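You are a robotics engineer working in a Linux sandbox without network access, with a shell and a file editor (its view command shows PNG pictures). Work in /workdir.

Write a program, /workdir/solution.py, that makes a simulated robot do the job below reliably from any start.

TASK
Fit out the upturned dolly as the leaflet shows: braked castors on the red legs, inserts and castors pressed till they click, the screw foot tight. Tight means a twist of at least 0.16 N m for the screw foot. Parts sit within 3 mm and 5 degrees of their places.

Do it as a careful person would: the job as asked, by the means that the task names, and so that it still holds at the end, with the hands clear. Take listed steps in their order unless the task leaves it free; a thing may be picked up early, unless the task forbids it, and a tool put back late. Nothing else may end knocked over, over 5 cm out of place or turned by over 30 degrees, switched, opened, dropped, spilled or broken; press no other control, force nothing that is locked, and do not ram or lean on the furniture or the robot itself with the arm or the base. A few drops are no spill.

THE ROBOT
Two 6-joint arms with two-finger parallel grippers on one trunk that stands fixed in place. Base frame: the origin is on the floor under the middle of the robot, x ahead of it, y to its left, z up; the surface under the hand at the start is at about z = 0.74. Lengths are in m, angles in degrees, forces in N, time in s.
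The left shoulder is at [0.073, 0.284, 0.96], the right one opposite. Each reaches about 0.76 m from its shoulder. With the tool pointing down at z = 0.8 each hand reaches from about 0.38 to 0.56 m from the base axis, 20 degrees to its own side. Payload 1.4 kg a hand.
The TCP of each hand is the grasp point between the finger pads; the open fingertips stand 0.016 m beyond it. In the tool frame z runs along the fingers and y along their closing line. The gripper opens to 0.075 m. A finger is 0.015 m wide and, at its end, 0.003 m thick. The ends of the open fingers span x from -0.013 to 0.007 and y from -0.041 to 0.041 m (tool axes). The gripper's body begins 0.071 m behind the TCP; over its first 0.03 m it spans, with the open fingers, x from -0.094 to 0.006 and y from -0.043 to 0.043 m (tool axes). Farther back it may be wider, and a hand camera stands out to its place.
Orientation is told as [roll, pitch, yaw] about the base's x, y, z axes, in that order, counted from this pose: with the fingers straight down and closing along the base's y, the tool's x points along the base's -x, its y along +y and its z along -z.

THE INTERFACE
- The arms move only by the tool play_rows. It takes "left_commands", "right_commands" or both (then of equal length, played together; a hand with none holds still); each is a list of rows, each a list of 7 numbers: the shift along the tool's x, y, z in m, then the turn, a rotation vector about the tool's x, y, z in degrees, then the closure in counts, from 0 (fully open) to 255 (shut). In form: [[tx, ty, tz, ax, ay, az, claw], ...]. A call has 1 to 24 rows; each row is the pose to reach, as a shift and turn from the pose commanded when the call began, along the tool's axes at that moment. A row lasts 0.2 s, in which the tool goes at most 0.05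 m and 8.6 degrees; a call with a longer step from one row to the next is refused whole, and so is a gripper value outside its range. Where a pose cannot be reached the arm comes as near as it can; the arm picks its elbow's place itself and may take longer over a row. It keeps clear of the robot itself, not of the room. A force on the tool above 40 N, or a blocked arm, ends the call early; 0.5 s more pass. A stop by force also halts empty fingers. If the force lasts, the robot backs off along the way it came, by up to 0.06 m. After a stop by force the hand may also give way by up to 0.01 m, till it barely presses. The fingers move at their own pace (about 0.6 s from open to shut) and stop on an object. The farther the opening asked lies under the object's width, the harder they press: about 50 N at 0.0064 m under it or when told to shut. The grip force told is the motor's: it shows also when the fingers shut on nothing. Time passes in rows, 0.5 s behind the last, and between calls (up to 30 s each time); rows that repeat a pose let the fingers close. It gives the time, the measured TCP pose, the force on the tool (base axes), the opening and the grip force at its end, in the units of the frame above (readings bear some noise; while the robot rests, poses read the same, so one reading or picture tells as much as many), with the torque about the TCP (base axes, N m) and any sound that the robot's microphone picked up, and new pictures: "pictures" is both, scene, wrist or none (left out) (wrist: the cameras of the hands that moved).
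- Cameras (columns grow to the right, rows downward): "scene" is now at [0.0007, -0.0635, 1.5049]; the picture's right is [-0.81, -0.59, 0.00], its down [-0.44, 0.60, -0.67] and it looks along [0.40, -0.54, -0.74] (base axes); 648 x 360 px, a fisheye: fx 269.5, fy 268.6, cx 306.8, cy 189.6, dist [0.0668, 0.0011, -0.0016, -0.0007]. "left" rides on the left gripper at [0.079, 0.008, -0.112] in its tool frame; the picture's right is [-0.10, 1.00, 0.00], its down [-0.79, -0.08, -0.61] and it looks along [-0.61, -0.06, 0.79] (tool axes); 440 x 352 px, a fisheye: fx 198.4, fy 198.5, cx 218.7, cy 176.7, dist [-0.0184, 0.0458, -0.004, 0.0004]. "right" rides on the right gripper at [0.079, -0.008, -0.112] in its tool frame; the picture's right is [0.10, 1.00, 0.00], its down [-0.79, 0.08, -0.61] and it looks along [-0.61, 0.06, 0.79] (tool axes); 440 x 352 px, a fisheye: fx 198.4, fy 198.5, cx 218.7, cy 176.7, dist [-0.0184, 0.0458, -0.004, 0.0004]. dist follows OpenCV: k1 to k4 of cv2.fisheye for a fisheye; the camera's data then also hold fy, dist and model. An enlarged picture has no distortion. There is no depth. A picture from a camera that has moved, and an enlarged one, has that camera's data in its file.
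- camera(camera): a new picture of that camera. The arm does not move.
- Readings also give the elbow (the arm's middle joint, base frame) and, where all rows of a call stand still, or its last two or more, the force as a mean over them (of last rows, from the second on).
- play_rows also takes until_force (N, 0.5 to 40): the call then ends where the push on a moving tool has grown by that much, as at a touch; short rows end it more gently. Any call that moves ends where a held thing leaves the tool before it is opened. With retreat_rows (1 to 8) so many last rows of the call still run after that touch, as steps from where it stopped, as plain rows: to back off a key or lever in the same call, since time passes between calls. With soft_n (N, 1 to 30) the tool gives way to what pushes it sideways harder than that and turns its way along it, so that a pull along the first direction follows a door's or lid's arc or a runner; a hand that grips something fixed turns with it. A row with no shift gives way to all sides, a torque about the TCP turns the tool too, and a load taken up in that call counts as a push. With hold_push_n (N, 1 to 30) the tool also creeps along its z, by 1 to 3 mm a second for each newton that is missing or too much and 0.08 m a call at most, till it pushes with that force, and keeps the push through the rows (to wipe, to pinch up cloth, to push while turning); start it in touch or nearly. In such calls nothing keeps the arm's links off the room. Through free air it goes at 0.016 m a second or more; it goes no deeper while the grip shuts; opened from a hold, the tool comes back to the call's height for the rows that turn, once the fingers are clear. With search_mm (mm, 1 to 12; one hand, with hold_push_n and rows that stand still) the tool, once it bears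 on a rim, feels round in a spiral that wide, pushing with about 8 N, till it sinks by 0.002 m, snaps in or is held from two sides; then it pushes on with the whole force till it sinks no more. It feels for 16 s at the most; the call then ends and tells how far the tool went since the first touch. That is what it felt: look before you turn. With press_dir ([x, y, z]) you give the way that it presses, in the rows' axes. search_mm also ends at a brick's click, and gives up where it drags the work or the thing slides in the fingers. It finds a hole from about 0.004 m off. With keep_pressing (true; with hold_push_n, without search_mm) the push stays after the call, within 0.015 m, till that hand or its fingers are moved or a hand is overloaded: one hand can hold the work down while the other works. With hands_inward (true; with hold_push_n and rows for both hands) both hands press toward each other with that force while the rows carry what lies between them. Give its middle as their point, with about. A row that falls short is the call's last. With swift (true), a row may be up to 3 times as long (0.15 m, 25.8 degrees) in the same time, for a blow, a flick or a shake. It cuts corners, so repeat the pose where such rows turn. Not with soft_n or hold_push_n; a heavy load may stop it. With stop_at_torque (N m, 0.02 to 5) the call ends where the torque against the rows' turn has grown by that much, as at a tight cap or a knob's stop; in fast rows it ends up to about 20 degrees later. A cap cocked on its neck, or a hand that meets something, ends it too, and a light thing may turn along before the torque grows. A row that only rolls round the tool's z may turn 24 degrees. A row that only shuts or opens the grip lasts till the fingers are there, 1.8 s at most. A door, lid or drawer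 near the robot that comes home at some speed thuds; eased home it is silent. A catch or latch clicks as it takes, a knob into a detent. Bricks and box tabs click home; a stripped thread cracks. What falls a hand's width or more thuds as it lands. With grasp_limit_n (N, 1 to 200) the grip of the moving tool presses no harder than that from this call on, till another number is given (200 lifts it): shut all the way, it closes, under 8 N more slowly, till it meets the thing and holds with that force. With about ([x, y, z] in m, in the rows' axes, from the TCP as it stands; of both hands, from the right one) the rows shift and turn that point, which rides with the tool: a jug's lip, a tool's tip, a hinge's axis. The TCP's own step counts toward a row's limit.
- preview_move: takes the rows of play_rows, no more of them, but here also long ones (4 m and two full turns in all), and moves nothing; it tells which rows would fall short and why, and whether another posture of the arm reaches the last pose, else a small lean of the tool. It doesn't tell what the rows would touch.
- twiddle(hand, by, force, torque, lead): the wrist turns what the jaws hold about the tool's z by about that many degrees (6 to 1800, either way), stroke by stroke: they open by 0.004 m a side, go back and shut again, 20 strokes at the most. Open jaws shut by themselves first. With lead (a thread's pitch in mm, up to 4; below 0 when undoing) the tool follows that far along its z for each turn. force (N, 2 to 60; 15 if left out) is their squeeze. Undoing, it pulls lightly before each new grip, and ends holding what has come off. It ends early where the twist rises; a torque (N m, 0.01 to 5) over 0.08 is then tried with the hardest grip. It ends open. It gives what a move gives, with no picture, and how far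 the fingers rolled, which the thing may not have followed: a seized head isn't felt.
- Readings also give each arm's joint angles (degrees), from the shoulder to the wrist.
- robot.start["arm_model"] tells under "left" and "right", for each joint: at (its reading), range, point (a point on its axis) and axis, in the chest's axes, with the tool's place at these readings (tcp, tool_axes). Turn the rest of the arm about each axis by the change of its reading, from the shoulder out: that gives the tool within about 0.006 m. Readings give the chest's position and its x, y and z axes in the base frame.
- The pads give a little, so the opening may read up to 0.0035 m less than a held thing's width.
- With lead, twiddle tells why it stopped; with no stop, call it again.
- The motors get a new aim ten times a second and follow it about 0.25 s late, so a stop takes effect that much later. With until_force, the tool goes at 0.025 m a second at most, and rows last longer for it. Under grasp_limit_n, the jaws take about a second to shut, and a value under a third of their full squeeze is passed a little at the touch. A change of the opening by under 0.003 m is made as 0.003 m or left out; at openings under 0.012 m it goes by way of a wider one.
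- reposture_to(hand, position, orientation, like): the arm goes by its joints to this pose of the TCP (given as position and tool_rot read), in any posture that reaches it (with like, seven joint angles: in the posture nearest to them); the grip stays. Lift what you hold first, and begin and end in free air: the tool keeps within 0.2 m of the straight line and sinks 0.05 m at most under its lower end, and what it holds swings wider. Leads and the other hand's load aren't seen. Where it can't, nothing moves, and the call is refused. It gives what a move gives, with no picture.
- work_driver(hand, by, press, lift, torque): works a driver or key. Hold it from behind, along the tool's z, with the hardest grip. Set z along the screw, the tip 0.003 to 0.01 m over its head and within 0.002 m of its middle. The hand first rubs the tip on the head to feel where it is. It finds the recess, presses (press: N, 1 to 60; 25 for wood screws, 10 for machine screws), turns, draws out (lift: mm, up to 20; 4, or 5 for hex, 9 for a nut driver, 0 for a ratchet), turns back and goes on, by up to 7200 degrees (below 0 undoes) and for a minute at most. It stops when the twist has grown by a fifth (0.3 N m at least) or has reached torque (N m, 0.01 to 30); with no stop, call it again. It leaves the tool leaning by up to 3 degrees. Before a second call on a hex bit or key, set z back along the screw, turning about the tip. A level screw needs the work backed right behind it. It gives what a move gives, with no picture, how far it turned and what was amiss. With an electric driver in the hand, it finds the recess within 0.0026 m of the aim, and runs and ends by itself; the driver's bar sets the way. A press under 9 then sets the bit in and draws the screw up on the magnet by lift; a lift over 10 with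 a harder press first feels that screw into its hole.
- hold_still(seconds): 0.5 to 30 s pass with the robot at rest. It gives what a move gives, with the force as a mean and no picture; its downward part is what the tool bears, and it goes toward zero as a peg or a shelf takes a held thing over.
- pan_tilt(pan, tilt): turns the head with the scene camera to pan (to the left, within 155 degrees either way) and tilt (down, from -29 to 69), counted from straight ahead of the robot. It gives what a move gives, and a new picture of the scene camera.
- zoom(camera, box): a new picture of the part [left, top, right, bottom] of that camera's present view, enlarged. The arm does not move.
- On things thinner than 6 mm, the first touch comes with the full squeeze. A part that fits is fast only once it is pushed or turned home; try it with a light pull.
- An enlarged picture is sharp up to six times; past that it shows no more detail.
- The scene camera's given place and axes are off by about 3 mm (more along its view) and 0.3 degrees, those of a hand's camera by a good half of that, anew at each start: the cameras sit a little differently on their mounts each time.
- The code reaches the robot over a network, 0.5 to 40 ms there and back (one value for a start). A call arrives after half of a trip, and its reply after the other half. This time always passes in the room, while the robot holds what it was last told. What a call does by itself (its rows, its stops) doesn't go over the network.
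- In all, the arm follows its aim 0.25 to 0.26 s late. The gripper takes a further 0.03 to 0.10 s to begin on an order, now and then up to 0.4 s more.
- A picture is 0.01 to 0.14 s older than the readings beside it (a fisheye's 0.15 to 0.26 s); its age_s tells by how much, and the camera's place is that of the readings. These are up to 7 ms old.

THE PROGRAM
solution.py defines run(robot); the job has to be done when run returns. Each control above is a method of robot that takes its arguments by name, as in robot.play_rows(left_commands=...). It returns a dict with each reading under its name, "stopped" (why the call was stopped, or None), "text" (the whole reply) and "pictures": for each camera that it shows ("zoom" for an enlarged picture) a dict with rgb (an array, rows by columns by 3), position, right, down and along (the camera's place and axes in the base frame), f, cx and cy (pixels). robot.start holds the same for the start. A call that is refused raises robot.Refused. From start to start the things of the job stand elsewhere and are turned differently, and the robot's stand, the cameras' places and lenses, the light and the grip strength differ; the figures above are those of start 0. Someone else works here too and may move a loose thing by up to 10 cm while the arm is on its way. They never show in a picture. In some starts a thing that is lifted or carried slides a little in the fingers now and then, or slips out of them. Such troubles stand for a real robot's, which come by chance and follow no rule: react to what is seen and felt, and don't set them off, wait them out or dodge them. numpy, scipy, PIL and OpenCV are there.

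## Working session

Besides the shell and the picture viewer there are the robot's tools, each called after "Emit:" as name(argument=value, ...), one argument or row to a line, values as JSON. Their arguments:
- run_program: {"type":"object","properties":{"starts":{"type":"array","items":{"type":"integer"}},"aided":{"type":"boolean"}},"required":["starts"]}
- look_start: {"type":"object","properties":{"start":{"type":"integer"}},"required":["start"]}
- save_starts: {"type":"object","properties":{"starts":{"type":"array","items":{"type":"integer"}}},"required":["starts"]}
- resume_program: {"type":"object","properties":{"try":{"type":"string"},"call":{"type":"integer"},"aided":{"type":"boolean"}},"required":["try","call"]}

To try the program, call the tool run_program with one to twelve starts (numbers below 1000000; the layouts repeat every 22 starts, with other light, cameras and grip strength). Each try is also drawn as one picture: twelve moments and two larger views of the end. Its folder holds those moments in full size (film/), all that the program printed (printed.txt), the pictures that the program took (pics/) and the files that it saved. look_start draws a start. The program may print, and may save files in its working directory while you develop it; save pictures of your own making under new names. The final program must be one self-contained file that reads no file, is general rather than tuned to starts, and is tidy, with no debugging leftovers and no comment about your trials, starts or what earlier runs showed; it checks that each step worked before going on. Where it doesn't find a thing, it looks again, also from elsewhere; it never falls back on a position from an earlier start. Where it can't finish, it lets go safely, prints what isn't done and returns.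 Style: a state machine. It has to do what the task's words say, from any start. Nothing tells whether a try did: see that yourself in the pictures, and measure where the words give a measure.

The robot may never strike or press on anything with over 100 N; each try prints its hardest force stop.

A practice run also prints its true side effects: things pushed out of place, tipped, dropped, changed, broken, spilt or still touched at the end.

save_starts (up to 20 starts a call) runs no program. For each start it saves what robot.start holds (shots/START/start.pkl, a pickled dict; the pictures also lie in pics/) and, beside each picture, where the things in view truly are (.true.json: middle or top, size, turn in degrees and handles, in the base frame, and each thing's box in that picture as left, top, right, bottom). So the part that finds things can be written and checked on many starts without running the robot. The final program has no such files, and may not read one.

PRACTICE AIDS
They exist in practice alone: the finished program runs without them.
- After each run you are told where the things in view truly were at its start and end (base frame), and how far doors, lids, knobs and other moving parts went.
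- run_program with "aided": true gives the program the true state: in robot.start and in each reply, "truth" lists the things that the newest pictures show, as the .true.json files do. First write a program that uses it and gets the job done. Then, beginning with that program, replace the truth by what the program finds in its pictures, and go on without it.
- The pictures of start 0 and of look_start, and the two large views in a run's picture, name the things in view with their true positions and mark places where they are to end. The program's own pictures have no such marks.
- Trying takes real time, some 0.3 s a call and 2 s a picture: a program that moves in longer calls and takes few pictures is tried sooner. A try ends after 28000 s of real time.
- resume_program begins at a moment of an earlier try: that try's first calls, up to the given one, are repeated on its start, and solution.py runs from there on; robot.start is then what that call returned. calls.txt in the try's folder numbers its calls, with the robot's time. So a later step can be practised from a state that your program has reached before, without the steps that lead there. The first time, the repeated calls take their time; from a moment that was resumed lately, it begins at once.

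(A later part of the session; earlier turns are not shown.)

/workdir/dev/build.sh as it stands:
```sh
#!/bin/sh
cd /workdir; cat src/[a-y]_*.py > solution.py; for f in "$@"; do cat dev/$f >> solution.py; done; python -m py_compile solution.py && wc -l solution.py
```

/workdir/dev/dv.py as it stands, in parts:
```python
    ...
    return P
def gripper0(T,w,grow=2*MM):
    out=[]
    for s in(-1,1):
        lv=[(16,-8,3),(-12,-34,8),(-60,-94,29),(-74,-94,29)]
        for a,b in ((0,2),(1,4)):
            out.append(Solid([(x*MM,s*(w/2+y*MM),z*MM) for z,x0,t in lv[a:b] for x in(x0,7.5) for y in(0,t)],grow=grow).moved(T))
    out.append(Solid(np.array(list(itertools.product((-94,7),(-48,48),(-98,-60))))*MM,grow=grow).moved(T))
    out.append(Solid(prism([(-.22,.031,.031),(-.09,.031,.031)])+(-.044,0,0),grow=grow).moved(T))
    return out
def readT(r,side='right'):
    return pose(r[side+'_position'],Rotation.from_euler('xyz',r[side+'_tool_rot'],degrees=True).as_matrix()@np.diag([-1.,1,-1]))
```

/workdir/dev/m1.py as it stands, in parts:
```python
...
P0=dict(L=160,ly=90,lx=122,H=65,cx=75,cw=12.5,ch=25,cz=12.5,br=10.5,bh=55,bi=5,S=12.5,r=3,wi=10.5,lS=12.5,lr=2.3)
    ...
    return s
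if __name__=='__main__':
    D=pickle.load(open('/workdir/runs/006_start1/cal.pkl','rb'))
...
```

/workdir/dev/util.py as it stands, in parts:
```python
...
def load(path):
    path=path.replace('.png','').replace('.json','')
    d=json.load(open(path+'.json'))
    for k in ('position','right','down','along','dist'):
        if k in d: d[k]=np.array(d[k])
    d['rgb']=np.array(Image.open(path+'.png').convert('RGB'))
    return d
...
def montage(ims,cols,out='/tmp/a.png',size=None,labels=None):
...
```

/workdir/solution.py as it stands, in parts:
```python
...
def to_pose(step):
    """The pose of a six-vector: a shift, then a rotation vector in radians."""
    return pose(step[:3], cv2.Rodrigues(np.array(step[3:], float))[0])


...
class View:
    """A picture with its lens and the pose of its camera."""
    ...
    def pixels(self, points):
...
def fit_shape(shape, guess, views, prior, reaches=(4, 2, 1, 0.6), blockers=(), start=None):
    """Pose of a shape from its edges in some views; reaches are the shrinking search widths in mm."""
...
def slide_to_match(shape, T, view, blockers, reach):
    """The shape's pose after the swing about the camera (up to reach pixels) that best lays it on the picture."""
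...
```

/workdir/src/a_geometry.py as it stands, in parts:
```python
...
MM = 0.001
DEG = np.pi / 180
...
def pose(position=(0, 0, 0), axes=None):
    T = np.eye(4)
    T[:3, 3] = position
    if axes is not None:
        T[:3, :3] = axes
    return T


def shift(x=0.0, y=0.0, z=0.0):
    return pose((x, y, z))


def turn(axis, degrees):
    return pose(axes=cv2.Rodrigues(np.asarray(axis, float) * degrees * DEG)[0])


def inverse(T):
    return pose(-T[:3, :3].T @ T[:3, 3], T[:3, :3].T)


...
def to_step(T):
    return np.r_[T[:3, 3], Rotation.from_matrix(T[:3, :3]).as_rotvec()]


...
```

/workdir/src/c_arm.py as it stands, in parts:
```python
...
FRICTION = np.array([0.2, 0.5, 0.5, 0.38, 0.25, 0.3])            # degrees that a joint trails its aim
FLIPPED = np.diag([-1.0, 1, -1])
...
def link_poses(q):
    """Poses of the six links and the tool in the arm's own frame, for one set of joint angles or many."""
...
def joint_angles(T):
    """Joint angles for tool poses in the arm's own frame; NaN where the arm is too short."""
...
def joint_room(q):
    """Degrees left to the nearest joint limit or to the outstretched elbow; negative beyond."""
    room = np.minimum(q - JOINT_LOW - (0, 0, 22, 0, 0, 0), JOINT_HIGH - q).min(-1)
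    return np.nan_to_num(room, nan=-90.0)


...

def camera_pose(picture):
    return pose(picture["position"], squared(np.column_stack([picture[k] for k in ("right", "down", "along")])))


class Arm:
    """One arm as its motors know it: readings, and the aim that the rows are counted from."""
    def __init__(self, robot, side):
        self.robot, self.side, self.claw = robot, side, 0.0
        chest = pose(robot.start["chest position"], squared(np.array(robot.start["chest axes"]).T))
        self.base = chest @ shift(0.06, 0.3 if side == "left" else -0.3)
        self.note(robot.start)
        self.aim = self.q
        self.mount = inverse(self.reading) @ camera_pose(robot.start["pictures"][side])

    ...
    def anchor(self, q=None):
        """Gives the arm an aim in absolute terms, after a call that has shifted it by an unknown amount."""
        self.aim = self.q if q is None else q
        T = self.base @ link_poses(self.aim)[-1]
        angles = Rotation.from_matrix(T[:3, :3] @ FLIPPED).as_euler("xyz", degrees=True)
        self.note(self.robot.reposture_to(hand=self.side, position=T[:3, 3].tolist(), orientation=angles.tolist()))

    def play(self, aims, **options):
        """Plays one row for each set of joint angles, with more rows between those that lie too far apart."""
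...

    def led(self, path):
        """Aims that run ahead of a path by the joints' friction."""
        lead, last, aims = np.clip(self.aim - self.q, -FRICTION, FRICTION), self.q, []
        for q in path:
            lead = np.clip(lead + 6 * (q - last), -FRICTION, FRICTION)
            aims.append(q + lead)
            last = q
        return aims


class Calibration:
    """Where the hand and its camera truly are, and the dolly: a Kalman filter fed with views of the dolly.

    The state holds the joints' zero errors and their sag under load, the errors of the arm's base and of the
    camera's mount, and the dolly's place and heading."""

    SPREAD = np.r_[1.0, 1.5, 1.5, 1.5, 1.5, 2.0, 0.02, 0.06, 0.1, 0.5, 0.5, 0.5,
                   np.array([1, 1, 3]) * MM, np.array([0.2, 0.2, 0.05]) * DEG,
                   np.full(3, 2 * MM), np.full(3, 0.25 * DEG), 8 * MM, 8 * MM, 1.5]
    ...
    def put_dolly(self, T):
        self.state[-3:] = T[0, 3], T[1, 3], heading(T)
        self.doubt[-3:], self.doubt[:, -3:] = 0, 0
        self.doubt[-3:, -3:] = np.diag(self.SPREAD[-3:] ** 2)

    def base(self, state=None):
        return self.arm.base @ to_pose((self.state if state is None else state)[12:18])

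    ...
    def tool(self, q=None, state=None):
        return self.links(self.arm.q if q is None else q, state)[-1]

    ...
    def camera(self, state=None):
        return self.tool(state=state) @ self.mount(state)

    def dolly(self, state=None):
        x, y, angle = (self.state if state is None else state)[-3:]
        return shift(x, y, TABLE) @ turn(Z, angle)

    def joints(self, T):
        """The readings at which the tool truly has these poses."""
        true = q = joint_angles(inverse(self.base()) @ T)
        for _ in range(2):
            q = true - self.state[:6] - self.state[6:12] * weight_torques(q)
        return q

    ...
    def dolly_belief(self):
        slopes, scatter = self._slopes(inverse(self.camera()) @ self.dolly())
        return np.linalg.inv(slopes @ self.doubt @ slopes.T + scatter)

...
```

View /tmp/a.png

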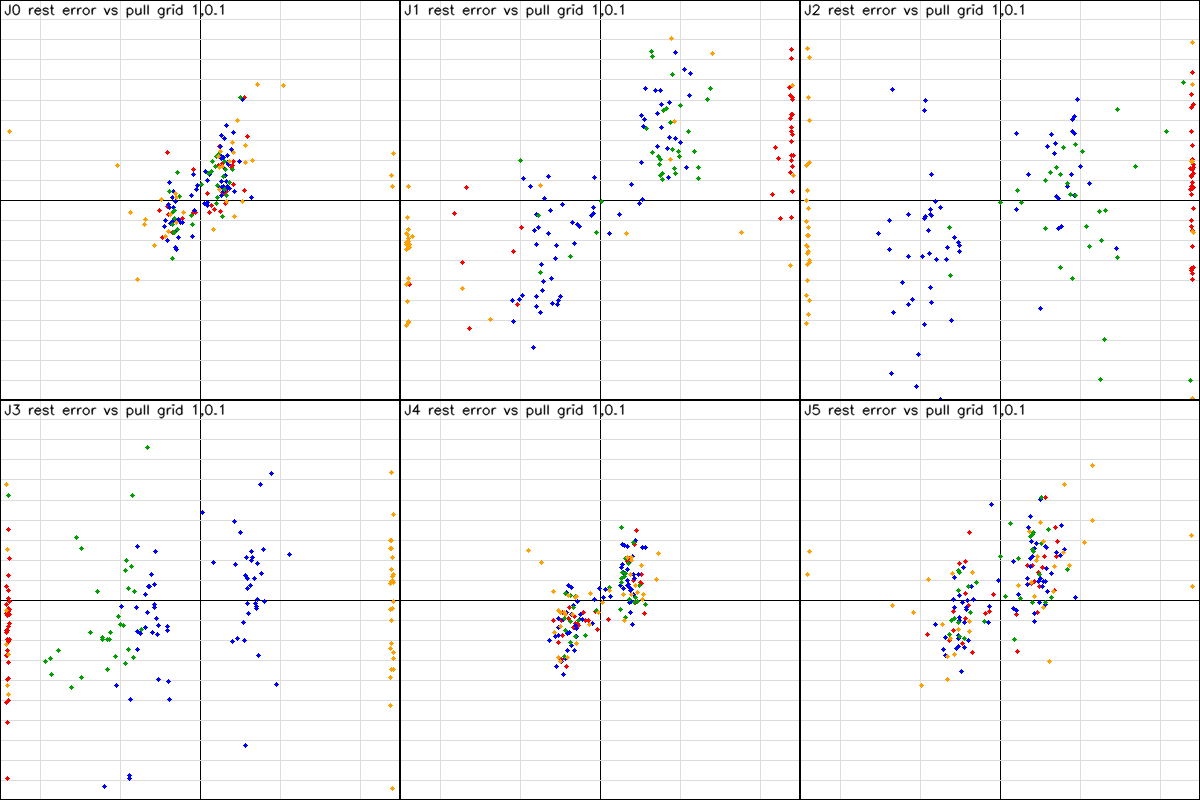

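```bash
cd /workdir/dev; cat > k3.py <<'E'
from dv import *
np.set_printoptions(precision=2,suppress=True,linewidth=200)
for st in (1,7):
  L=pickle.load(open(f'/workdir/runs/013_start{st}/p.pkl','rb'))
  for i,x in enumerate(L):
    if i<12 or 39<=i<54 and st==1 or st==7 and 39<=i<46:
        A,B=link_poses(x[4])[-1],link_poses(x[5])[-1]
        print(st,i,x[0].ljust(1),'pull',(x[4]-x[1]),'rest',(x[4]-x[5]),to_step(inverse(A)@B)*np.r_[[1e3]*3,[1/DEG]*3], x[4].round(0) if i in(0,41) else '')
E
python k3.py
```

```text
1 0   pull [ 65.72  -0.73  13.23 -12.47  -0.73  65.73] rest [ 0.07  0.07  0.58 -0.47  0.19  0.07] [-1.21  0.38 -2.62 -0.21 -0.15 -0.  ] [  7.   0. 120.  59.  -0.   7.]
1 1   pull [ 0.44  1.76  4.05 -4.63  0.69  0.44] rest [-0.08 -0.16  0.79 -0.43  0.1   0.02] [-2.48  0.91 -2.41 -0.12 -0.18 -0.1 ] 
1 2 a pull [-0.48  2.78  5.18 -7.75 -0.4  -0.58] rest [-0.05  0.14  0.07 -0.07 -0.09 -0.15] [-0.37  0.1  -0.71  0.08 -0.14  0.1 ] 
1 3 c pull [ 0.35 -0.86 -0.93  0.69  0.41  0.45] rest [ 0.09  0.07 -0.62  0.11  0.03 -0.11] [ 3.27 -0.61  1.77  0.03  0.45  0.2 ] 
1 4 c pull [-0.31  1.07 -0.62 -0.65 -0.47 -0.71] rest [-0.25  0.65 -0.6   0.07 -0.31 -0.25] [ 2.4  -0.02 -0.34  0.29 -0.15 -0.  ] 
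1 5 d pull [-0.25  1.11  0.93 -0.93 -0.31  0.12] rest [ 0.02  0.34  0.02 -0.32  0.02  0.38] [ 0.57 -0.37 -1.48 -0.02 -0.04 -0.37] 
1 6   pull [ 0.36 -3.7  -5.95  8.45  0.52  0.57] rest [ 0.19 -0.15 -0.18  0.08  0.    0.29] [ 0.76 -1.05  1.18  0.03  0.25 -0.1 ] 
1 7 a pull [ 0.13  3.82  5.17 -8.   -0.5   0.23] rest [-0.06  0.5  -0.13 -0.05 -0.21 -0.26] [ 0.12 -0.2  -1.35  0.17 -0.35  0.2 ] 
1 8 c pull [-0.4   0.5  -1.13  0.71  0.05 -0.8 ] rest [-0.02  0.42 -0.52  0.18  0.05 -0.12] [ 1.82  0.11  0.28 -0.06 -0.08  0.1 ] 
1 9 c pull [ 0.38 -0.12 -0.52 -0.58  0.28  0.48] rest [ 0.19 -0.08 -0.21 -0.04  0.18  0.09] [ 1.59 -0.51  0.89 -0.13  0.35  0.1 ] 
1 10 d pull [ 0.15  0.93  1.31 -1.03 -0.32 -0.51] rest [ 0.14  0.16 -0.05 -0.08 -0.18 -0.11] [ 0.25 -1.02 -0.44  0.18 -0.04  0.25] 
1 11   pull [ 0.56 -4.08 -5.76  8.62  0.3   0.86] rest [ 0.27 -0.17 -0.14 -0.05 -0.1   0.17] [ 1.02 -1.63  1.04  0.15  0.35  0.1 ] 
1 39 c pull [ 0.37 -0.6   0.18 -0.64 -0.32  0.57] rest [ 0.18 -0.05 -0.05  0.07 -0.13 -0.02] [-0.03 -1.05  0.38  0.13  0.02  0.2 ] 
1 40 d pull [ 0.03  1.38  0.88 -0.93  0.37 -0.62] rest [ 0.08  0.56 -0.39  0.15  0.18 -0.17] [ 0.91  0.27 -0.62 -0.21 -0.29  0.25] 
1 41   pull [ -33.18   56.46 -101.59   45.2    -0.3   -13.18] rest [ 0.34  3.63 -6.39  3.24 -0.22  0.24] [ 4.1  -2.97 -2.24  0.28 -0.45  0.1 ] [-27.  62.  28.  91.  -0.  -7.]
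1 42   pull [ 0.72  0.87  4.5  -4.66 -0.13  0.82] rest [ 0.58  0.81 -0.99  0.58  0.03  0.58] [ 0.82 -4.8  -2.06  0.01 -0.4  -0.  ] 
1 43 a pull [ 0.58 -1.02  7.4  -6.99  0.42  0.58] rest [ 0.51 -0.52  1.23 -0.89  0.28  0.51] [-0.09 -3.68 -1.19 -0.29  0.15 -0.  ] 
1 44 c pull [ 0.51 -0.52  1.23 -0.89  0.28  0.51] rest [ 0.51 -0.52  1.23 -0.89  0.28  0.51] [-0.09 -3.68 -1.19 -0.29  0.15 -0.  ] 
1 45 c pull [ 0.51 -0.52  1.23 -0.89  0.28  0.51] rest [ 0.5  -0.5   1.2  -0.88  0.28  0.5 ] [-0.06 -3.59 -1.19 -0.29  0.15 -0.  ] 
1 46 d pull [ 0.5  -0.38  2.07 -1.77  0.28  0.5 ] rest [ 0.51 -0.28  0.34 -0.25  0.36  0.51] [ 0.5  -3.33  0.72 -0.38  0.14 -0.  ] 
1 47   pull [ 0.47  1.42 -9.84  8.89  0.36  0.47] rest [ 0.4   0.73 -1.18  0.64  0.13  0.2 ] [ 1.1  -2.8  -0.77 -0.1  -0.21  0.2 ] 
1 48 a pull [ 0.4  -1.07  8.18 -7.67 -0.37 -0.4 ] rest [ 0.17 -0.26 -0.04 -0.01 -0.04 -0.03] [ 0.87 -1.34  2.08 -0.    0.31  0.2 ] 
1 49 c pull [-0.03  0.74 -1.04  0.75  0.46  0.57] rest [ 0.05  0.55 -0.93  0.58  0.13  0.16] [ 0.56 -0.11 -0.26 -0.1  -0.21 -0.1 ] 
1 50 c pull [ 0.26  0.55 -0.93  0.58 -0.37 -0.44] rest [ 0.06  0.    0.5  -0.73 -0.23 -0.24] [ 1.12 -0.8  -2.41  0.19  0.25  0.3 ] 
1 51 d pull [-0.34 -0.97  2.36 -2.38 -0.05  0.18] rest [-0.12  0.2  -0.9   0.52 -0.05 -0.2 ] [1.24 1.1  2.2  0.03 0.19 0.08] 
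1 52   pull [  0.18   4.09 -15.32  11.8    0.11  -0.66] rest [-0.15 -0.33  0.76 -0.35  0.05 -0.28] [-0.94  1.41 -0.46 -0.04 -0.09  0.14] 
1 53 a pull [-0.48 -2.73 11.27 -9.22 -0.21 -0.15] rest [-0.19 -0.42  0.06  0.07 -0.06 -0.06] [ 0.04  1.36  3.02  0.02  0.3  -0.13] 
7 0   pull [ 66.83  -2.42  23.08 -20.94  -0.88  66.73] rest [ 0.12 -0.25  0.19 -0.27  0.25  0.32] [ 0.3  -0.04 -0.03 -0.21  0.35 -0.2 ] [  7.   1. 120.  59.  -0.   7.]
7 1   pull [-0.31  2.61  3.59 -5.52  0.75  0.25] rest [ 0.01  0.12 -0.16 -0.05  0.23  0.07] [ 1.06  0.45  0.03 -0.22  0.11 -0.06] 
7 2 a pull [ 0.41  3.19  4.09 -7.36  0.1  -0.49] rest [ 0.08  0.04  0.12 -0.28 -0.1  -0.22] [ 0.21 -0.45 -0.73  0.11  0.1   0.3 ] 
7 3 c pull [-0.32 -0.96 -0.88  0.45 -0.47  0.34] rest [ 0.04  0.11 -0.51  0.18 -0.1   0.11] [ 2.26 -0.81  1.33  0.12  0.22 -0.06] 
7 4 c pull [ 0.44  1.11 -0.51 -0.55  0.4  -0.46] rest [ 0.04  0.52 -0.26  0.24  0.05 -0.36] [-0.31  0.27 -0.91 -0.1  -0.49  0.4 ] 
7 5 d pull [-0.36  1.    1.25 -0.75 -0.45 -0.36] rest [-0.06  0.22 -0.06 -0.15 -0.28 -0.06] [ 0.53 -0.59 -0.68  0.28 -0.04 -0.  ] 
7 6   pull [-0.38 -5.34 -5.42  9.54 -0.28 -0.38] rest [-0.16 -0.19 -0.23  0.13  0.02 -0.16] [1.08 0.67 1.52 0.01 0.29 0.  ] 
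7 7 a pull [ 0.12  3.81  5.11 -7.97  0.52  0.44] rest [-0.03  0.34  0.12 -0.16  0.08  0.09] [-0.63  0.35 -1.68 -0.12 -0.29 -0.12] 
7 8 c pull [-0.31 -0.66 -0.88  0.6  -0.42 -0.51] rest [-0.24 -0.17 -0.27  0.21 -0.29 -0.23] [1.1  0.12 1.6  0.31 0.19 0.  ] 
7 9 c pull [-0.24  0.83  0.73 -0.55 -0.29  0.22] rest [-0.11  0.26  0.01 -0.02 -0.01 -0.05] [-0.35  0.48 -0.94 -0.02 -0.24 -0.06] 
7 10 d pull [ 0.29  0.73  0.23 -1.02  0.49 -0.51] rest [-0.08  0.18  0.05 -0.12  0.07 -0.18] [-0.06  0.66 -0.87 -0.08 -0.09  0.1 ] 
7 11   pull [ 0.65 -3.23 -6.21  8.61 -0.43  1.15] rest [ 0.2  -0.42 -0.18  0.1  -0.06  0.4 ] [ 0.98 -1.4   2.16  0.12  0.48 -0.2 ] 
7 39 c pull [ 0.28 -0.56  0.91 -0.63 -0.06  0.18] rest [ 0.06 -0.23  0.13  0.13  0.   -0.04] [-0.98 -0.09  0.52 -0.01 -0.03  0.11] 
7 40 d pull [-0.34  1.23  0.65 -0.85  0.31 -0.54] rest [-0.05  0.16  0.14 -0.29  0.21  0.15] [ 0.11  0.69 -1.24 -0.21  0.01 -0.2 ] 
7 41   pull [-33.18  54.95 -99.57  44.39  -0.07 -12.98] rest [-1.4   3.59 -6.17  2.97 -0.13 -0.5 ] [ 2.74 11.36 -2.9   0.18 -0.37 -0.9 ] [-27.  62.  28.  91.  -0.  -7.]
7 42   pull [-1.    1.78  2.81 -3.96 -0.35  0.5 ] rest [-1.28  2.84 -5.56  2.8  -0.   -0.28] [ 4.15 10.7   0.91  0.03 -0.08 -1.  ] 
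7 43 a pull [-1.28  1.77  3.32 -5.    0.5  -0.88] rest [-1.45  2.2  -3.52  1.64  0.22 -0.55] [ 2.78 12.78 -2.48 -0.17 -0.35 -0.9 ] 
7 44 c pull [-1.45  2.2  -4.52  2.4  -0.02 -0.55] rest [-1.48  2.17 -4.    2.01 -0.   -0.58] [ 3.28 12.44 -0.25  0.03 -0.18 -0.9 ] 
7 45 c pull [-1.48  2.17 -4.    2.01 -0.16 -0.58] rest [-1.53  2.05 -3.74  1.77 -0.17 -0.63] [ 3.38 12.41 -0.43  0.19 -0.06 -0.9 ] 
```

```bash
cd /workdir; cat > dev/t8.py <<'E'

import pickle,time
np.set_printoptions(precision=2, suppress=True, linewidth=170)
def down(x,y,z,yaw,tilt=0): return shift(x,y,z)@turn(Z,yaw)@turn(Y,-tilt)@pose(axes=FLIPPED)
def run(robot):
    A=Arm(robot,'right'); log=[]; rng=np.random.default_rng(int(robot.start['right_position'][2]*1e4))
    J=lambda T:joint_angles(inverse(A.base)@T)
    F=lambda q:A.base@link_poses(q)[-1]
    A.anchor()
    prof={'2x10':[10,0],'4x5':[15,10,5,0],'ease':[13,7,3,1,0],'8x2.5':list(np.arange(7,-1,-1)*2.5),'dither':[15,10,5,0],'dith2':[10,0,0,0,0,0,0,0]}
    for n,T in enumerate((down(.29,-.27,.86,0),down(.45,-.50,.86,-10,10),down(.46,-.27,.86,90))):
        q=J(shift(z=.03)@T); assert joint_room(q)>3,q
        A.play(np.linspace(A.aim,q,13)[1:])
        for name,hs in prof.items():
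            E=[]
            for k in range(6):
                P=shift(*rng.uniform(-.002,.002,3))@T
                aims=[J(shift(z=.02)@P)]*3+[J(shift(z=h*MM)@P) for h in hs]
                if name=='dither':
                    for i,a in enumerate((0,0,1.8,-1.5,1.2,-.9,0)): aims[i]=aims[i]+a*FRICTION*[1,0,0,0,1,1]
                if name=='dith2':
                    for i,a in enumerate((0,0,0,0,0,1.4,-1.2,1.0,-.8,.6,0)): aims[i]=aims[i]+a*FRICTION*[1,1,-1,1,1,1]
                A.play(aims+aims[-1:])
                E.append((A.reading[:3,3]-P[:3,3])*1e3); log.append((n,name,A.aim,A.q,E[-1]))
    pickle.dump(log,open('p.pkl','wb'))
E
dev/build.sh t8.py
```

```text
617 solution.py
```

Emit:
run_program(
  starts=[7,9],
)

```text
start 7: the program ran to its end; ended at 268 s after 113 calls; force stops 0; side effects: none; picture: runs/014_start7/film.png
truly, at the start (base frame, m): end buffer middle [0.218, -0.724, 0.752], turned -90.0 degrees; bumper ring middle [0.233, -0.031, 0.748], turned -104.0 degrees; end buffer middle [0.301, -0.732, 0.752], turned 82.0 degrees; bumper ring middle [0.314, 0.003, 0.748], turned -99.0 degrees; end buffer middle [0.48, -0.686, 0.752], turned -124.0 degrees; bumper ring middle [0.402, 0.018, 0.748], turned -85.0 degrees; end buffer middle [0.419, -0.704, 0.752], turned 51.0 degrees; bumper ring middle [0.531, 0.026, 0.748], turned -63.0 degrees; leg insert middle [0.368, -0.597, 0.756], turned -103.0 degrees; plain castor middle [0.34, -0.125, 0.792], turned -88.0 degrees; leg insert middle [0.266, -0.683, 0.756], turned -86.0 degrees; plain castor middle [0.526, -0.118, 0.792], turned -88.0 degrees; leg insert middle [0.274, -0.602, 0.756], turned -72.0 degrees; braked castor middle [0.402, -0.125, 0.792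], turned -88.0 degrees; leg insert middle [0.531, -0.667, 0.756], turned -80.0 degrees; braked castor middle [0.588, -0.119, 0.792], turned -88.0 degrees
truly, at the end (base frame, m): end buffer middle [0.218, -0.724, 0.752], turned -90.0 degrees; bumper ring middle [0.233, -0.031, 0.748], turned -104.0 degrees; end buffer middle [0.301, -0.732, 0.752], turned 82.0 degrees; bumper ring middle [0.314, 0.003, 0.748], turned -99.0 degrees; bumper ring middle [0.402, 0.018, 0.748], turned -85.0 degrees; end buffer middle [0.419, -0.704, 0.752], turned 51.0 degrees; bumper ring middle [0.531, 0.026, 0.748], turned -63.0 degrees; leg insert middle [0.368, -0.597, 0.756], turned -103.0 degrees; plain castor middle [0.34, -0.125, 0.792], turned -88.0 degrees; leg insert middle [0.266, -0.683, 0.756], turned -86.0 degrees; plain castor middle [0.526, -0.118, 0.792], turned -88.0 degrees; leg insert middle [0.274, -0.602, 0.756], turned -72.0 degrees; braked castor middle [0.402, -0.125, 0.792], turned -88.0 degrees; leg insert middle [0.531, -0.667, 0.756], turned -80.0 degrees; braked castor middle [0.588, -0.119, 0.792], turned -88.0 degrees; screw foot middle [0.463, -0.109, 0.795], turned -178.0 degrees

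start 9: the program ran to its end; ended at 270 s after 113 calls; force stops 0; side effects: none; picture: runs/014_start9/film.png
truly, at the start (base frame, m): end buffer middle [0.228, -0.737, 0.752], turned -95.0 degrees; bumper ring middle [0.223, 0.016, 0.748], turned -100.0 degrees; end buffer middle [0.395, -0.79, 0.752], turned 63.0 degrees; bumper ring middle [0.343, -0.003, 0.748], turned -83.0 degrees; end buffer middle [0.269, -0.607, 0.752], turned -93.0 degrees; bumper ring middle [0.42, -0.021, 0.748], turned -88.0 degrees; end buffer middle [0.307, -0.748, 0.752], turned 71.0 degrees; bumper ring middle [0.629, -0.051, 0.748], turned -72.0 degrees; leg insert middle [0.202, -0.632, 0.756], turned -103.0 degrees; plain castor middle [0.224, -0.16, 0.792], turned -86.0 degrees; leg insert middle [0.251, -0.67, 0.756], turned -93.0 degrees; plain castor middle [0.41, -0.146, 0.792], turned -86.0 degrees; leg insert middle [0.454, -0.602, 0.756], turned -73.0 degrees; braked castor middle [0.287, -0.159, 0.792], turned -86.0 degrees; leg insert middle [0.376, -0.685, 0.756], turned -60.0 degrees; braked castor middle [0.472, -0.144, 0.792], turned -86.0 degrees
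truly, at the end (base frame, m): end buffer middle [0.228, -0.737, 0.752], turned -95.0 degrees; bumper ring middle [0.223, 0.016, 0.748], turned -100.0 degrees; end buffer middle [0.395, -0.79, 0.752], turned 63.0 degrees; bumper ring middle [0.343, -0.003, 0.748], turned -83.0 degrees; end buffer middle [0.269, -0.607, 0.752], turned -93.0 degrees; bumper ring middle [0.42, -0.021, 0.748], turned -88.0 degrees; end buffer middle [0.307, -0.748, 0.752], turned 71.0 degrees; bumper ring middle [0.629, -0.051, 0.748], turned -72.0 degrees; leg insert middle [0.202, -0.632, 0.756], turned -103.0 degrees; plain castor middle [0.224, -0.16, 0.792], turned -86.0 degrees; leg insert middle [0.251, -0.67, 0.756], turned -93.0 degrees; plain castor middle [0.41, -0.146, 0.792], turned -86.0 degrees; leg insert middle [0.454, -0.602, 0.756], turned -73.0 degrees; braked castor middle [0.287, -0.159, 0.792], turned -86.0 degrees; leg insert middle [0.376, -0.685, 0.756], turned -60.0 degrees; braked castor middle [0.472, -0.144, 0.792], turned -86.0 degrees
```

```bash
cd /workdir/dev; cat > k3.py <<'E'
from dv import *
np.set_printoptions(precision=2,suppress=True,linewidth=200)
for f in sorted(glob.glob('/workdir/runs/014_*/p.pkl')):
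  L=pickle.load(open(f,'rb'))
  for name in dict.fromkeys(x[1] for x in L):
    print(name.ljust(7),*['%s+-%s'%(E.mean(0).round(1),E.std(0,ddof=1).round(1)) for E in (np.array([x[4] for x in L if x[0]==n and x[1]==name]) for n in range(3))])
  print()
E
python k3.py
```

```text
2x10    [0.5 1.3 1. ]+-[0.4 0.5 0.5] [ 0.1 -0.3  2.7]+-[0.7 0.5 0.6] [0.7 0.9 2.4]+-[0.5 1.  0.2]
4x5     [0.3 0.6 1.2]+-[0.2 0.4 0.3] [ 0.3 -0.3  2.9]+-[0.3 0.8 0.5] [0.6 0.9 1.9]+-[0.3 0.8 0.3]
ease    [0.7 0.8 1.5]+-[0.4 0.4 0.4] [ 0.  -1.   2.5]+-[0.3 0.7 0.4] [0.6 1.1 2.5]+-[0.3 0.5 0.4]
8x2.5   [0.6 1.  1.5]+-[0.3 0.3 0.3] [ 0.4 -0.4  2.7]+-[0.4 0.3 0.6] [0.5 1.3 2.2]+-[0.2 0.5 0.5]
dither  [0.3 0.6 1.1]+-[0.5 0.3 0.5] [0.7 0.4 2.5]+-[0.5 0.4 1. ] [0.3 0.3 2.4]+-[0.4 0.4 0.3]
dith2   [-0.2  0.3 -0.4]+-[0.3 0.2 0.4] [-0.1  0.4 -0.8]+-[0.3 0.3 0.6] [-0.4  0.7 -0.2]+-[0.3 0.4 0.3]

2x10    [0.1 1.2 1.4]+-[1.2 0.5 0.7] [-0.1 -0.5  3.1]+-[1.1 0.3 1.4] [-0.1  0.   2.7]+-[1.4 0.7 0.7]
4x5     [0.6 1.5 1.1]+-[0.4 0.5 0.8] [ 0.6 -0.5  3. ]+-[0.6 0.7 0.7] [0.  0.2 2.2]+-[0.7 0.7 0.5]
ease    [0.2 1.2 1.8]+-[0.7 0.7 0.2] [0.9 0.  3. ]+-[0.7 0.4 0.7] [-0.   0.6  1.9]+-[0.4 0.3 1. ]
8x2.5   [0.4 1.4 1. ]+-[0.9 0.3 1. ] [ 0.4 -0.5  2.8]+-[0.6 0.7 0.6] [ 0.9 -0.   2.9]+-[0.7 0.7 0.8]
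dither  [1.  0.2 0.9]+-[0.6 0.5 0.5] [ 0.5 -0.1  2.6]+-[0.9 0.9 1. ] [1.  0.3 2.7]+-[0.6 0.5 0.5]
dith2   [-0.5  0.3 -0.1]+-[0.6 0.5 0.5] [0.5 0.  0.1]+-[0.5 0.8 0.6] [-0.4  0.2 -0.2]+-[0.2 0.3 0.5]
```

```bash
cd /workdir; python - <<'E'
p='/workdir/src/c_arm.py'; s=open(p).read()
a=s.index('    def led(self, path):'); b=s.index('class Calibration:')
s=s[:a].rstrip()+'\n\n\n'+s[b:]
s=s.replace('''def camera_pose(picture):''','''def shaken(q):
    """Aims that swing round q less and less, which leaves no joint stuck to one side by its friction."""
    return [q + swing * FRICTION * (1, 1, -1, 1, 1, 1) for swing in (1.4, -1.2, 1.0, -0.8, 0.6, 0.0)]


def camera_pose(picture):''')
open(p,'w').write(s)
E
cat > dev/h1.py <<'E'

import pickle,time
np.set_printoptions(precision=2, suppress=True, linewidth=170)
U6=np.r_[[1e3]*3,[1/DEG]*3]
def down(x,y,z,yaw,tilt=0,roll=0): return shift(x,y,z)@turn(Z,yaw)@turn(Y,-tilt)@turn(X,roll)@pose(axes=FLIPPED)
exec(open('/workdir/dev/m1.py').read().split("if __name__")[0].replace('from dv import *',''))
exec('def gripper0'+open('/workdir/dev/dv.py').read().split('def gripper0')[1].split('def readT')[0])
DOLLY=dolly({**P0,'r':3.5})
class Dev:
    def __init__(s,robot):
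        s.robot=robot; s.arm=Arm(robot,'right'); s.cal=Calibration(s.arm); s.cal.put_dolly(shift(.371,-.39,.74)@turn(Z,-90.2)); s.arm.anchor(); s.n=0; s.saved={}
    def J(s,T):
        q=s.cal.joints(T); assert joint_room(q)>2,(q,T); return q
    def go(s,T,shake=False,**kw):
        q=s.J(T); A=s.arm
        n=int(np.abs((q-A.aim)*[1.5,1.5,1.2,1,1,1]).max()/6)+2
        aims=[A.aim+(q-A.aim)*u for u in (1-np.cos(np.linspace(0,np.pi,n+1)[1:]))/2]
        r=A.play(aims+(shaken(q) if shake else [])+[q],**kw)
        if r['stopped']: print('STOP',r['stopped'])
        return r
    def line(s,T,step=.008,shake=False,**kw):
        A=s.arm; T0=s.cal.tool(A.aim); d=to_step(inverse(T0)@T); n=int(max(np.linalg.norm(d[:3])/step,np.linalg.norm(d[3:])/DEG/6))+1
        aims=[s.J(T0@to_pose(d*k/n)) for k in range(1,n+1)]
        r=A.play(aims+(shaken(aims[-1]) if shake else [])+aims[-1:],**kw)
        if r['stopped']: print('STOP',r['stopped'])
        return r
    def claw(s,w,**kw):
        s.arm.claw=255*(1-w/.075); return s.arm.play([s.arm.aim]*4,**kw)
    def raw(s): return View(s.arm.reply['pictures']['right'],s.cal.camera())
    def zoom(s,p,half):
        v=View(s.robot.start['pictures']['right'],s.cal.camera()); u=v.pixels(np.array(p)); h=max(30,198*half/np.linalg.norm(p-v.camera[:3,3]))
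        pic=s.robot.zoom(camera='right',box=[int(x) for x in np.clip([u[0]-h,u[1]-h,u[0]+h,u[1]+h],0,[440,352,440,352])])['pictures']['zoom']
        return pic
    def learn(s,extra=()):
        v=s.raw(); bl=gripper0(s.cal.tool(),s.arm.width)+list(extra); g=s.cal.dolly()
        T0=slide_to_match(DOLLY,g,v,bl,16) if s.n<3 else g
        f=fit_shape(DOLLY,g,[v],s.cal.dolly_belief()/9,(6,4,2,1,1) if s.n<3 else (3,1.5,1),bl,start=T0); s.n+=1
        e=to_step(inverse(s.cal.tool())@f.T@inverse(g)@s.cal.tool())*U6
        if f.share>.5: s.cal.learn(inverse(v.camera)@f.T,f.information)
        return f,e
    def calibrate(s):
        for a in ((.30,-.47,.93,-100),(.36,-.46,.90,-40,10),(.46,-.42,.91,0,15),(.42,-.33,.9,60,0,10),(.33,-.31,.92,100),(.32,-.36,.89,0,-5,-10)):
            s.go(down(*a),pictures='wrist'); f,e=s.learn()
        print('cal',f.share,e)
def eye(p,yaw,tilt=0,d=.06,x=.012,roll=0): return down(*p,yaw,tilt,roll)@shift(-x,0,-d)
E
cat > dev/t9.py <<'E'

PLAN=[('castor',(.296,-.13,.80),.055,[(0,0),(-30,20),(60,10),(100,0),(-70,0)],.075),
      ('braked',(.359,-.131,.80),.055,[(0,20),(90,25),(120,0),(-60,20)],.075),
      ('foot',(.42,-.12,.80),.055,[(-60,25),(20,30),(100,20)],.08),
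      ('ring',(.317,.023,.748),.04,[(50,25),(100,0),(0,10)],.12),
      ('insert',(.294,-.626,.756),.025,[(-10,0),(-60,25),(-125,10),(30,-10)],.06),
      ('buffer',(.301,-.751,.752),.025,[(20,0),(-40,25),(-100,10),(-150,0)],.06)]
def run(robot):
    D=Dev(robot); D.calibrate(); out=[]
    for name,p,half,ways,d in PLAN:
        if name=='insert': D.go(down(.3,-.4,.95,0))
        for yaw,tilt in ways:
            T=eye(p,yaw,tilt,d)
            if joint_room(D.cal.joints(T))<3: print('skip',name,yaw,tilt); continue
            D.go(T,pictures='wrist'); pic=D.arm.reply['pictures']['right']
            out.append(dict(name=name,p=p,raw=pic,zoom=D.zoom(p,half),camera=D.cal.camera(),tool=D.cal.tool()))
    pickle.dump(out,open('v.pkl','wb'))
E
dev/build.sh h1.py t9.py; cat > dev/chk.py <<'E'
import sys,pickle
exec(open('/workdir/solution.py').read())
class Rb:
    start=pickle.load(open('/workdir/shots/1/start.pkl','rb'))
arm=Arm(Rb,'right'); cal=Calibration(arm)
E
cd dev; python - <<'E'
exec(open('chk.py').read())
for a in ((.30,-.47,.93,-100),(.36,-.46,.90,-40,10),(.46,-.42,.91,0,15),(.42,-.33,.9,60,0,10),(.33,-.31,.92,100),(.32,-.36,.89,0,-5,-10)): q=cal.joints(down(*a)); print(q.round(),joint_room(q).round())
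for name,p,half,ways,d in PLAN:
    print(name,[(joint_room(cal.joints(eye(p,y,t,d))).round(),eye(p,y,t,d)[2,3].round(2)) for y,t in ways])
E
```

```text
650 solution.py
[-43.  10. 104.  65.   0.  57.] 23.0
[-29.  17. 101.  51.   2.  11.] 37.0
[-17.  29.  82.  53.  -4. -16.] 35.0
[ -1.  34.  78.  76.  -5. -61.] 12.0
[  7.  -0. 118.  62.  -0. -93.] 25.0
[ -6.  15. 109.  59.  11.  -6.] 29.0
castor [(np.float64(34.0), np.float64(0.88)), (np.float64(43.0), np.float64(0.87)), (np.float64(45.0), np.float64(0.88)), (np.float64(35.0), np.float64(0.88)), (np.float64(23.0), np.float64(0.88))]
braked [(np.float64(53.0), np.float64(0.87)), (np.float64(46.0), np.float64(0.87)), (np.float64(33.0), np.float64(0.88)), (np.float64(23.0), np.float64(0.87))]
foot [(np.float64(23.0), np.float64(0.88)), (np.float64(55.0), np.float64(0.88)), (np.float64(32.0), np.float64(0.88))]
ring [(np.float64(59.0), np.float64(0.86)), (np.float64(21.0), np.float64(0.87)), (np.float64(34.0), np.float64(0.87))]
insert [(np.float64(33.0), np.float64(0.82)), (np.float64(58.0), np.float64(0.82)), (np.float64(42.0), np.float64(0.82)), (np.float64(35.0), np.float64(0.81))]
buffer [(np.float64(6.0), np.float64(0.81)), (np.float64(56.0), np.float64(0.81)), (np.float64(15.0), np.float64(0.81)), (np.float64(13.0), np.float64(0.81))]
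```

Emit:
run_program(
  starts=[1],
)

```text
start 1: the program ran to its end; ended at 123 s after 60 calls; force stops 0; side effects: none; picture: runs/015_start1/film.png
truly, at the start (base frame, m): end buffer middle [0.246, -0.753, 0.752], turned -110.0 degrees; bumper ring middle [0.236, -0.017, 0.748], turned -85.0 degrees; end buffer middle [0.301, -0.751, 0.752], turned 83.0 degrees; bumper ring middle [0.317, 0.023, 0.748], turned -83.0 degrees; end buffer middle [0.469, -0.767, 0.752], turned -92.0 degrees; bumper ring middle [0.424, 0.024, 0.748], turned -108.0 degrees; end buffer middle [0.475, -0.719, 0.752], turned 83.0 degrees; bumper ring middle [0.538, -0.011, 0.748], turned -83.0 degrees; leg insert middle [0.216, -0.692, 0.756], turned -112.0 degrees; plain castor middle [0.296, -0.13, 0.792], turned -87.0 degrees; leg insert middle [0.294, -0.626, 0.756], turned -125.0 degrees; plain castor middle [0.482, -0.122, 0.792], turned -87.0 degrees; leg insert middle [0.477, -0.652, 0.756], turned -99.0 degrees; braked castor middle [0.359, -0.131, 0.792], turned -87.0 degrees; leg insert middle [0.378, -0.71, 0.756], turned -59.0 degrees; braked castor middle [0.544, -0.122, 0.792], turned -87.0 degrees
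truly, at the end (base frame, m): end buffer middle [0.246, -0.753, 0.752], turned -110.0 degrees; bumper ring middle [0.236, -0.017, 0.748], turned -85.0 degrees; end buffer middle [0.301, -0.751, 0.752], turned 83.0 degrees; bumper ring middle [0.317, 0.023, 0.748], turned -83.0 degrees; end buffer middle [0.469, -0.767, 0.752], turned -92.0 degrees; bumper ring middle [0.424, 0.024, 0.748], turned -108.0 degrees; end buffer middle [0.475, -0.719, 0.752], turned 83.0 degrees; bumper ring middle [0.538, -0.011, 0.748], turned -83.0 degrees; leg insert middle [0.216, -0.692, 0.756], turned -112.0 degrees; plain castor middle [0.296, -0.13, 0.792], turned -87.0 degrees; leg insert middle [0.294, -0.626, 0.756], turned -125.0 degrees; plain castor middle [0.482, -0.122, 0.792], turned -87.0 degrees; leg insert middle [0.477, -0.652, 0.756], turned -99.0 degrees; braked castor middle [0.359, -0.131, 0.792], turned -87.0 degrees; leg insert middle [0.378, -0.71, 0.756], turned -59.0 degrees; braked castor middle [0.544, -0.122, 0.792], turned -87.0 degrees
cal 0.7692307692307693 [ 0.82 -0.43  0.5   0.04  0.06  0.36]
```

```bash
cd /workdir/dev; rm -f /tmp/a.png; python -c "
from dv import *
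V=pickle.load(open('/workdir/runs/015_start1/v.pkl','rb'))
montage([(255*(x['zoom']['rgb']/255.)**.7).astype(np.uint8) for x in V[:12]],4,labels=list(range(12)))
"
```

```text
(no output)
```

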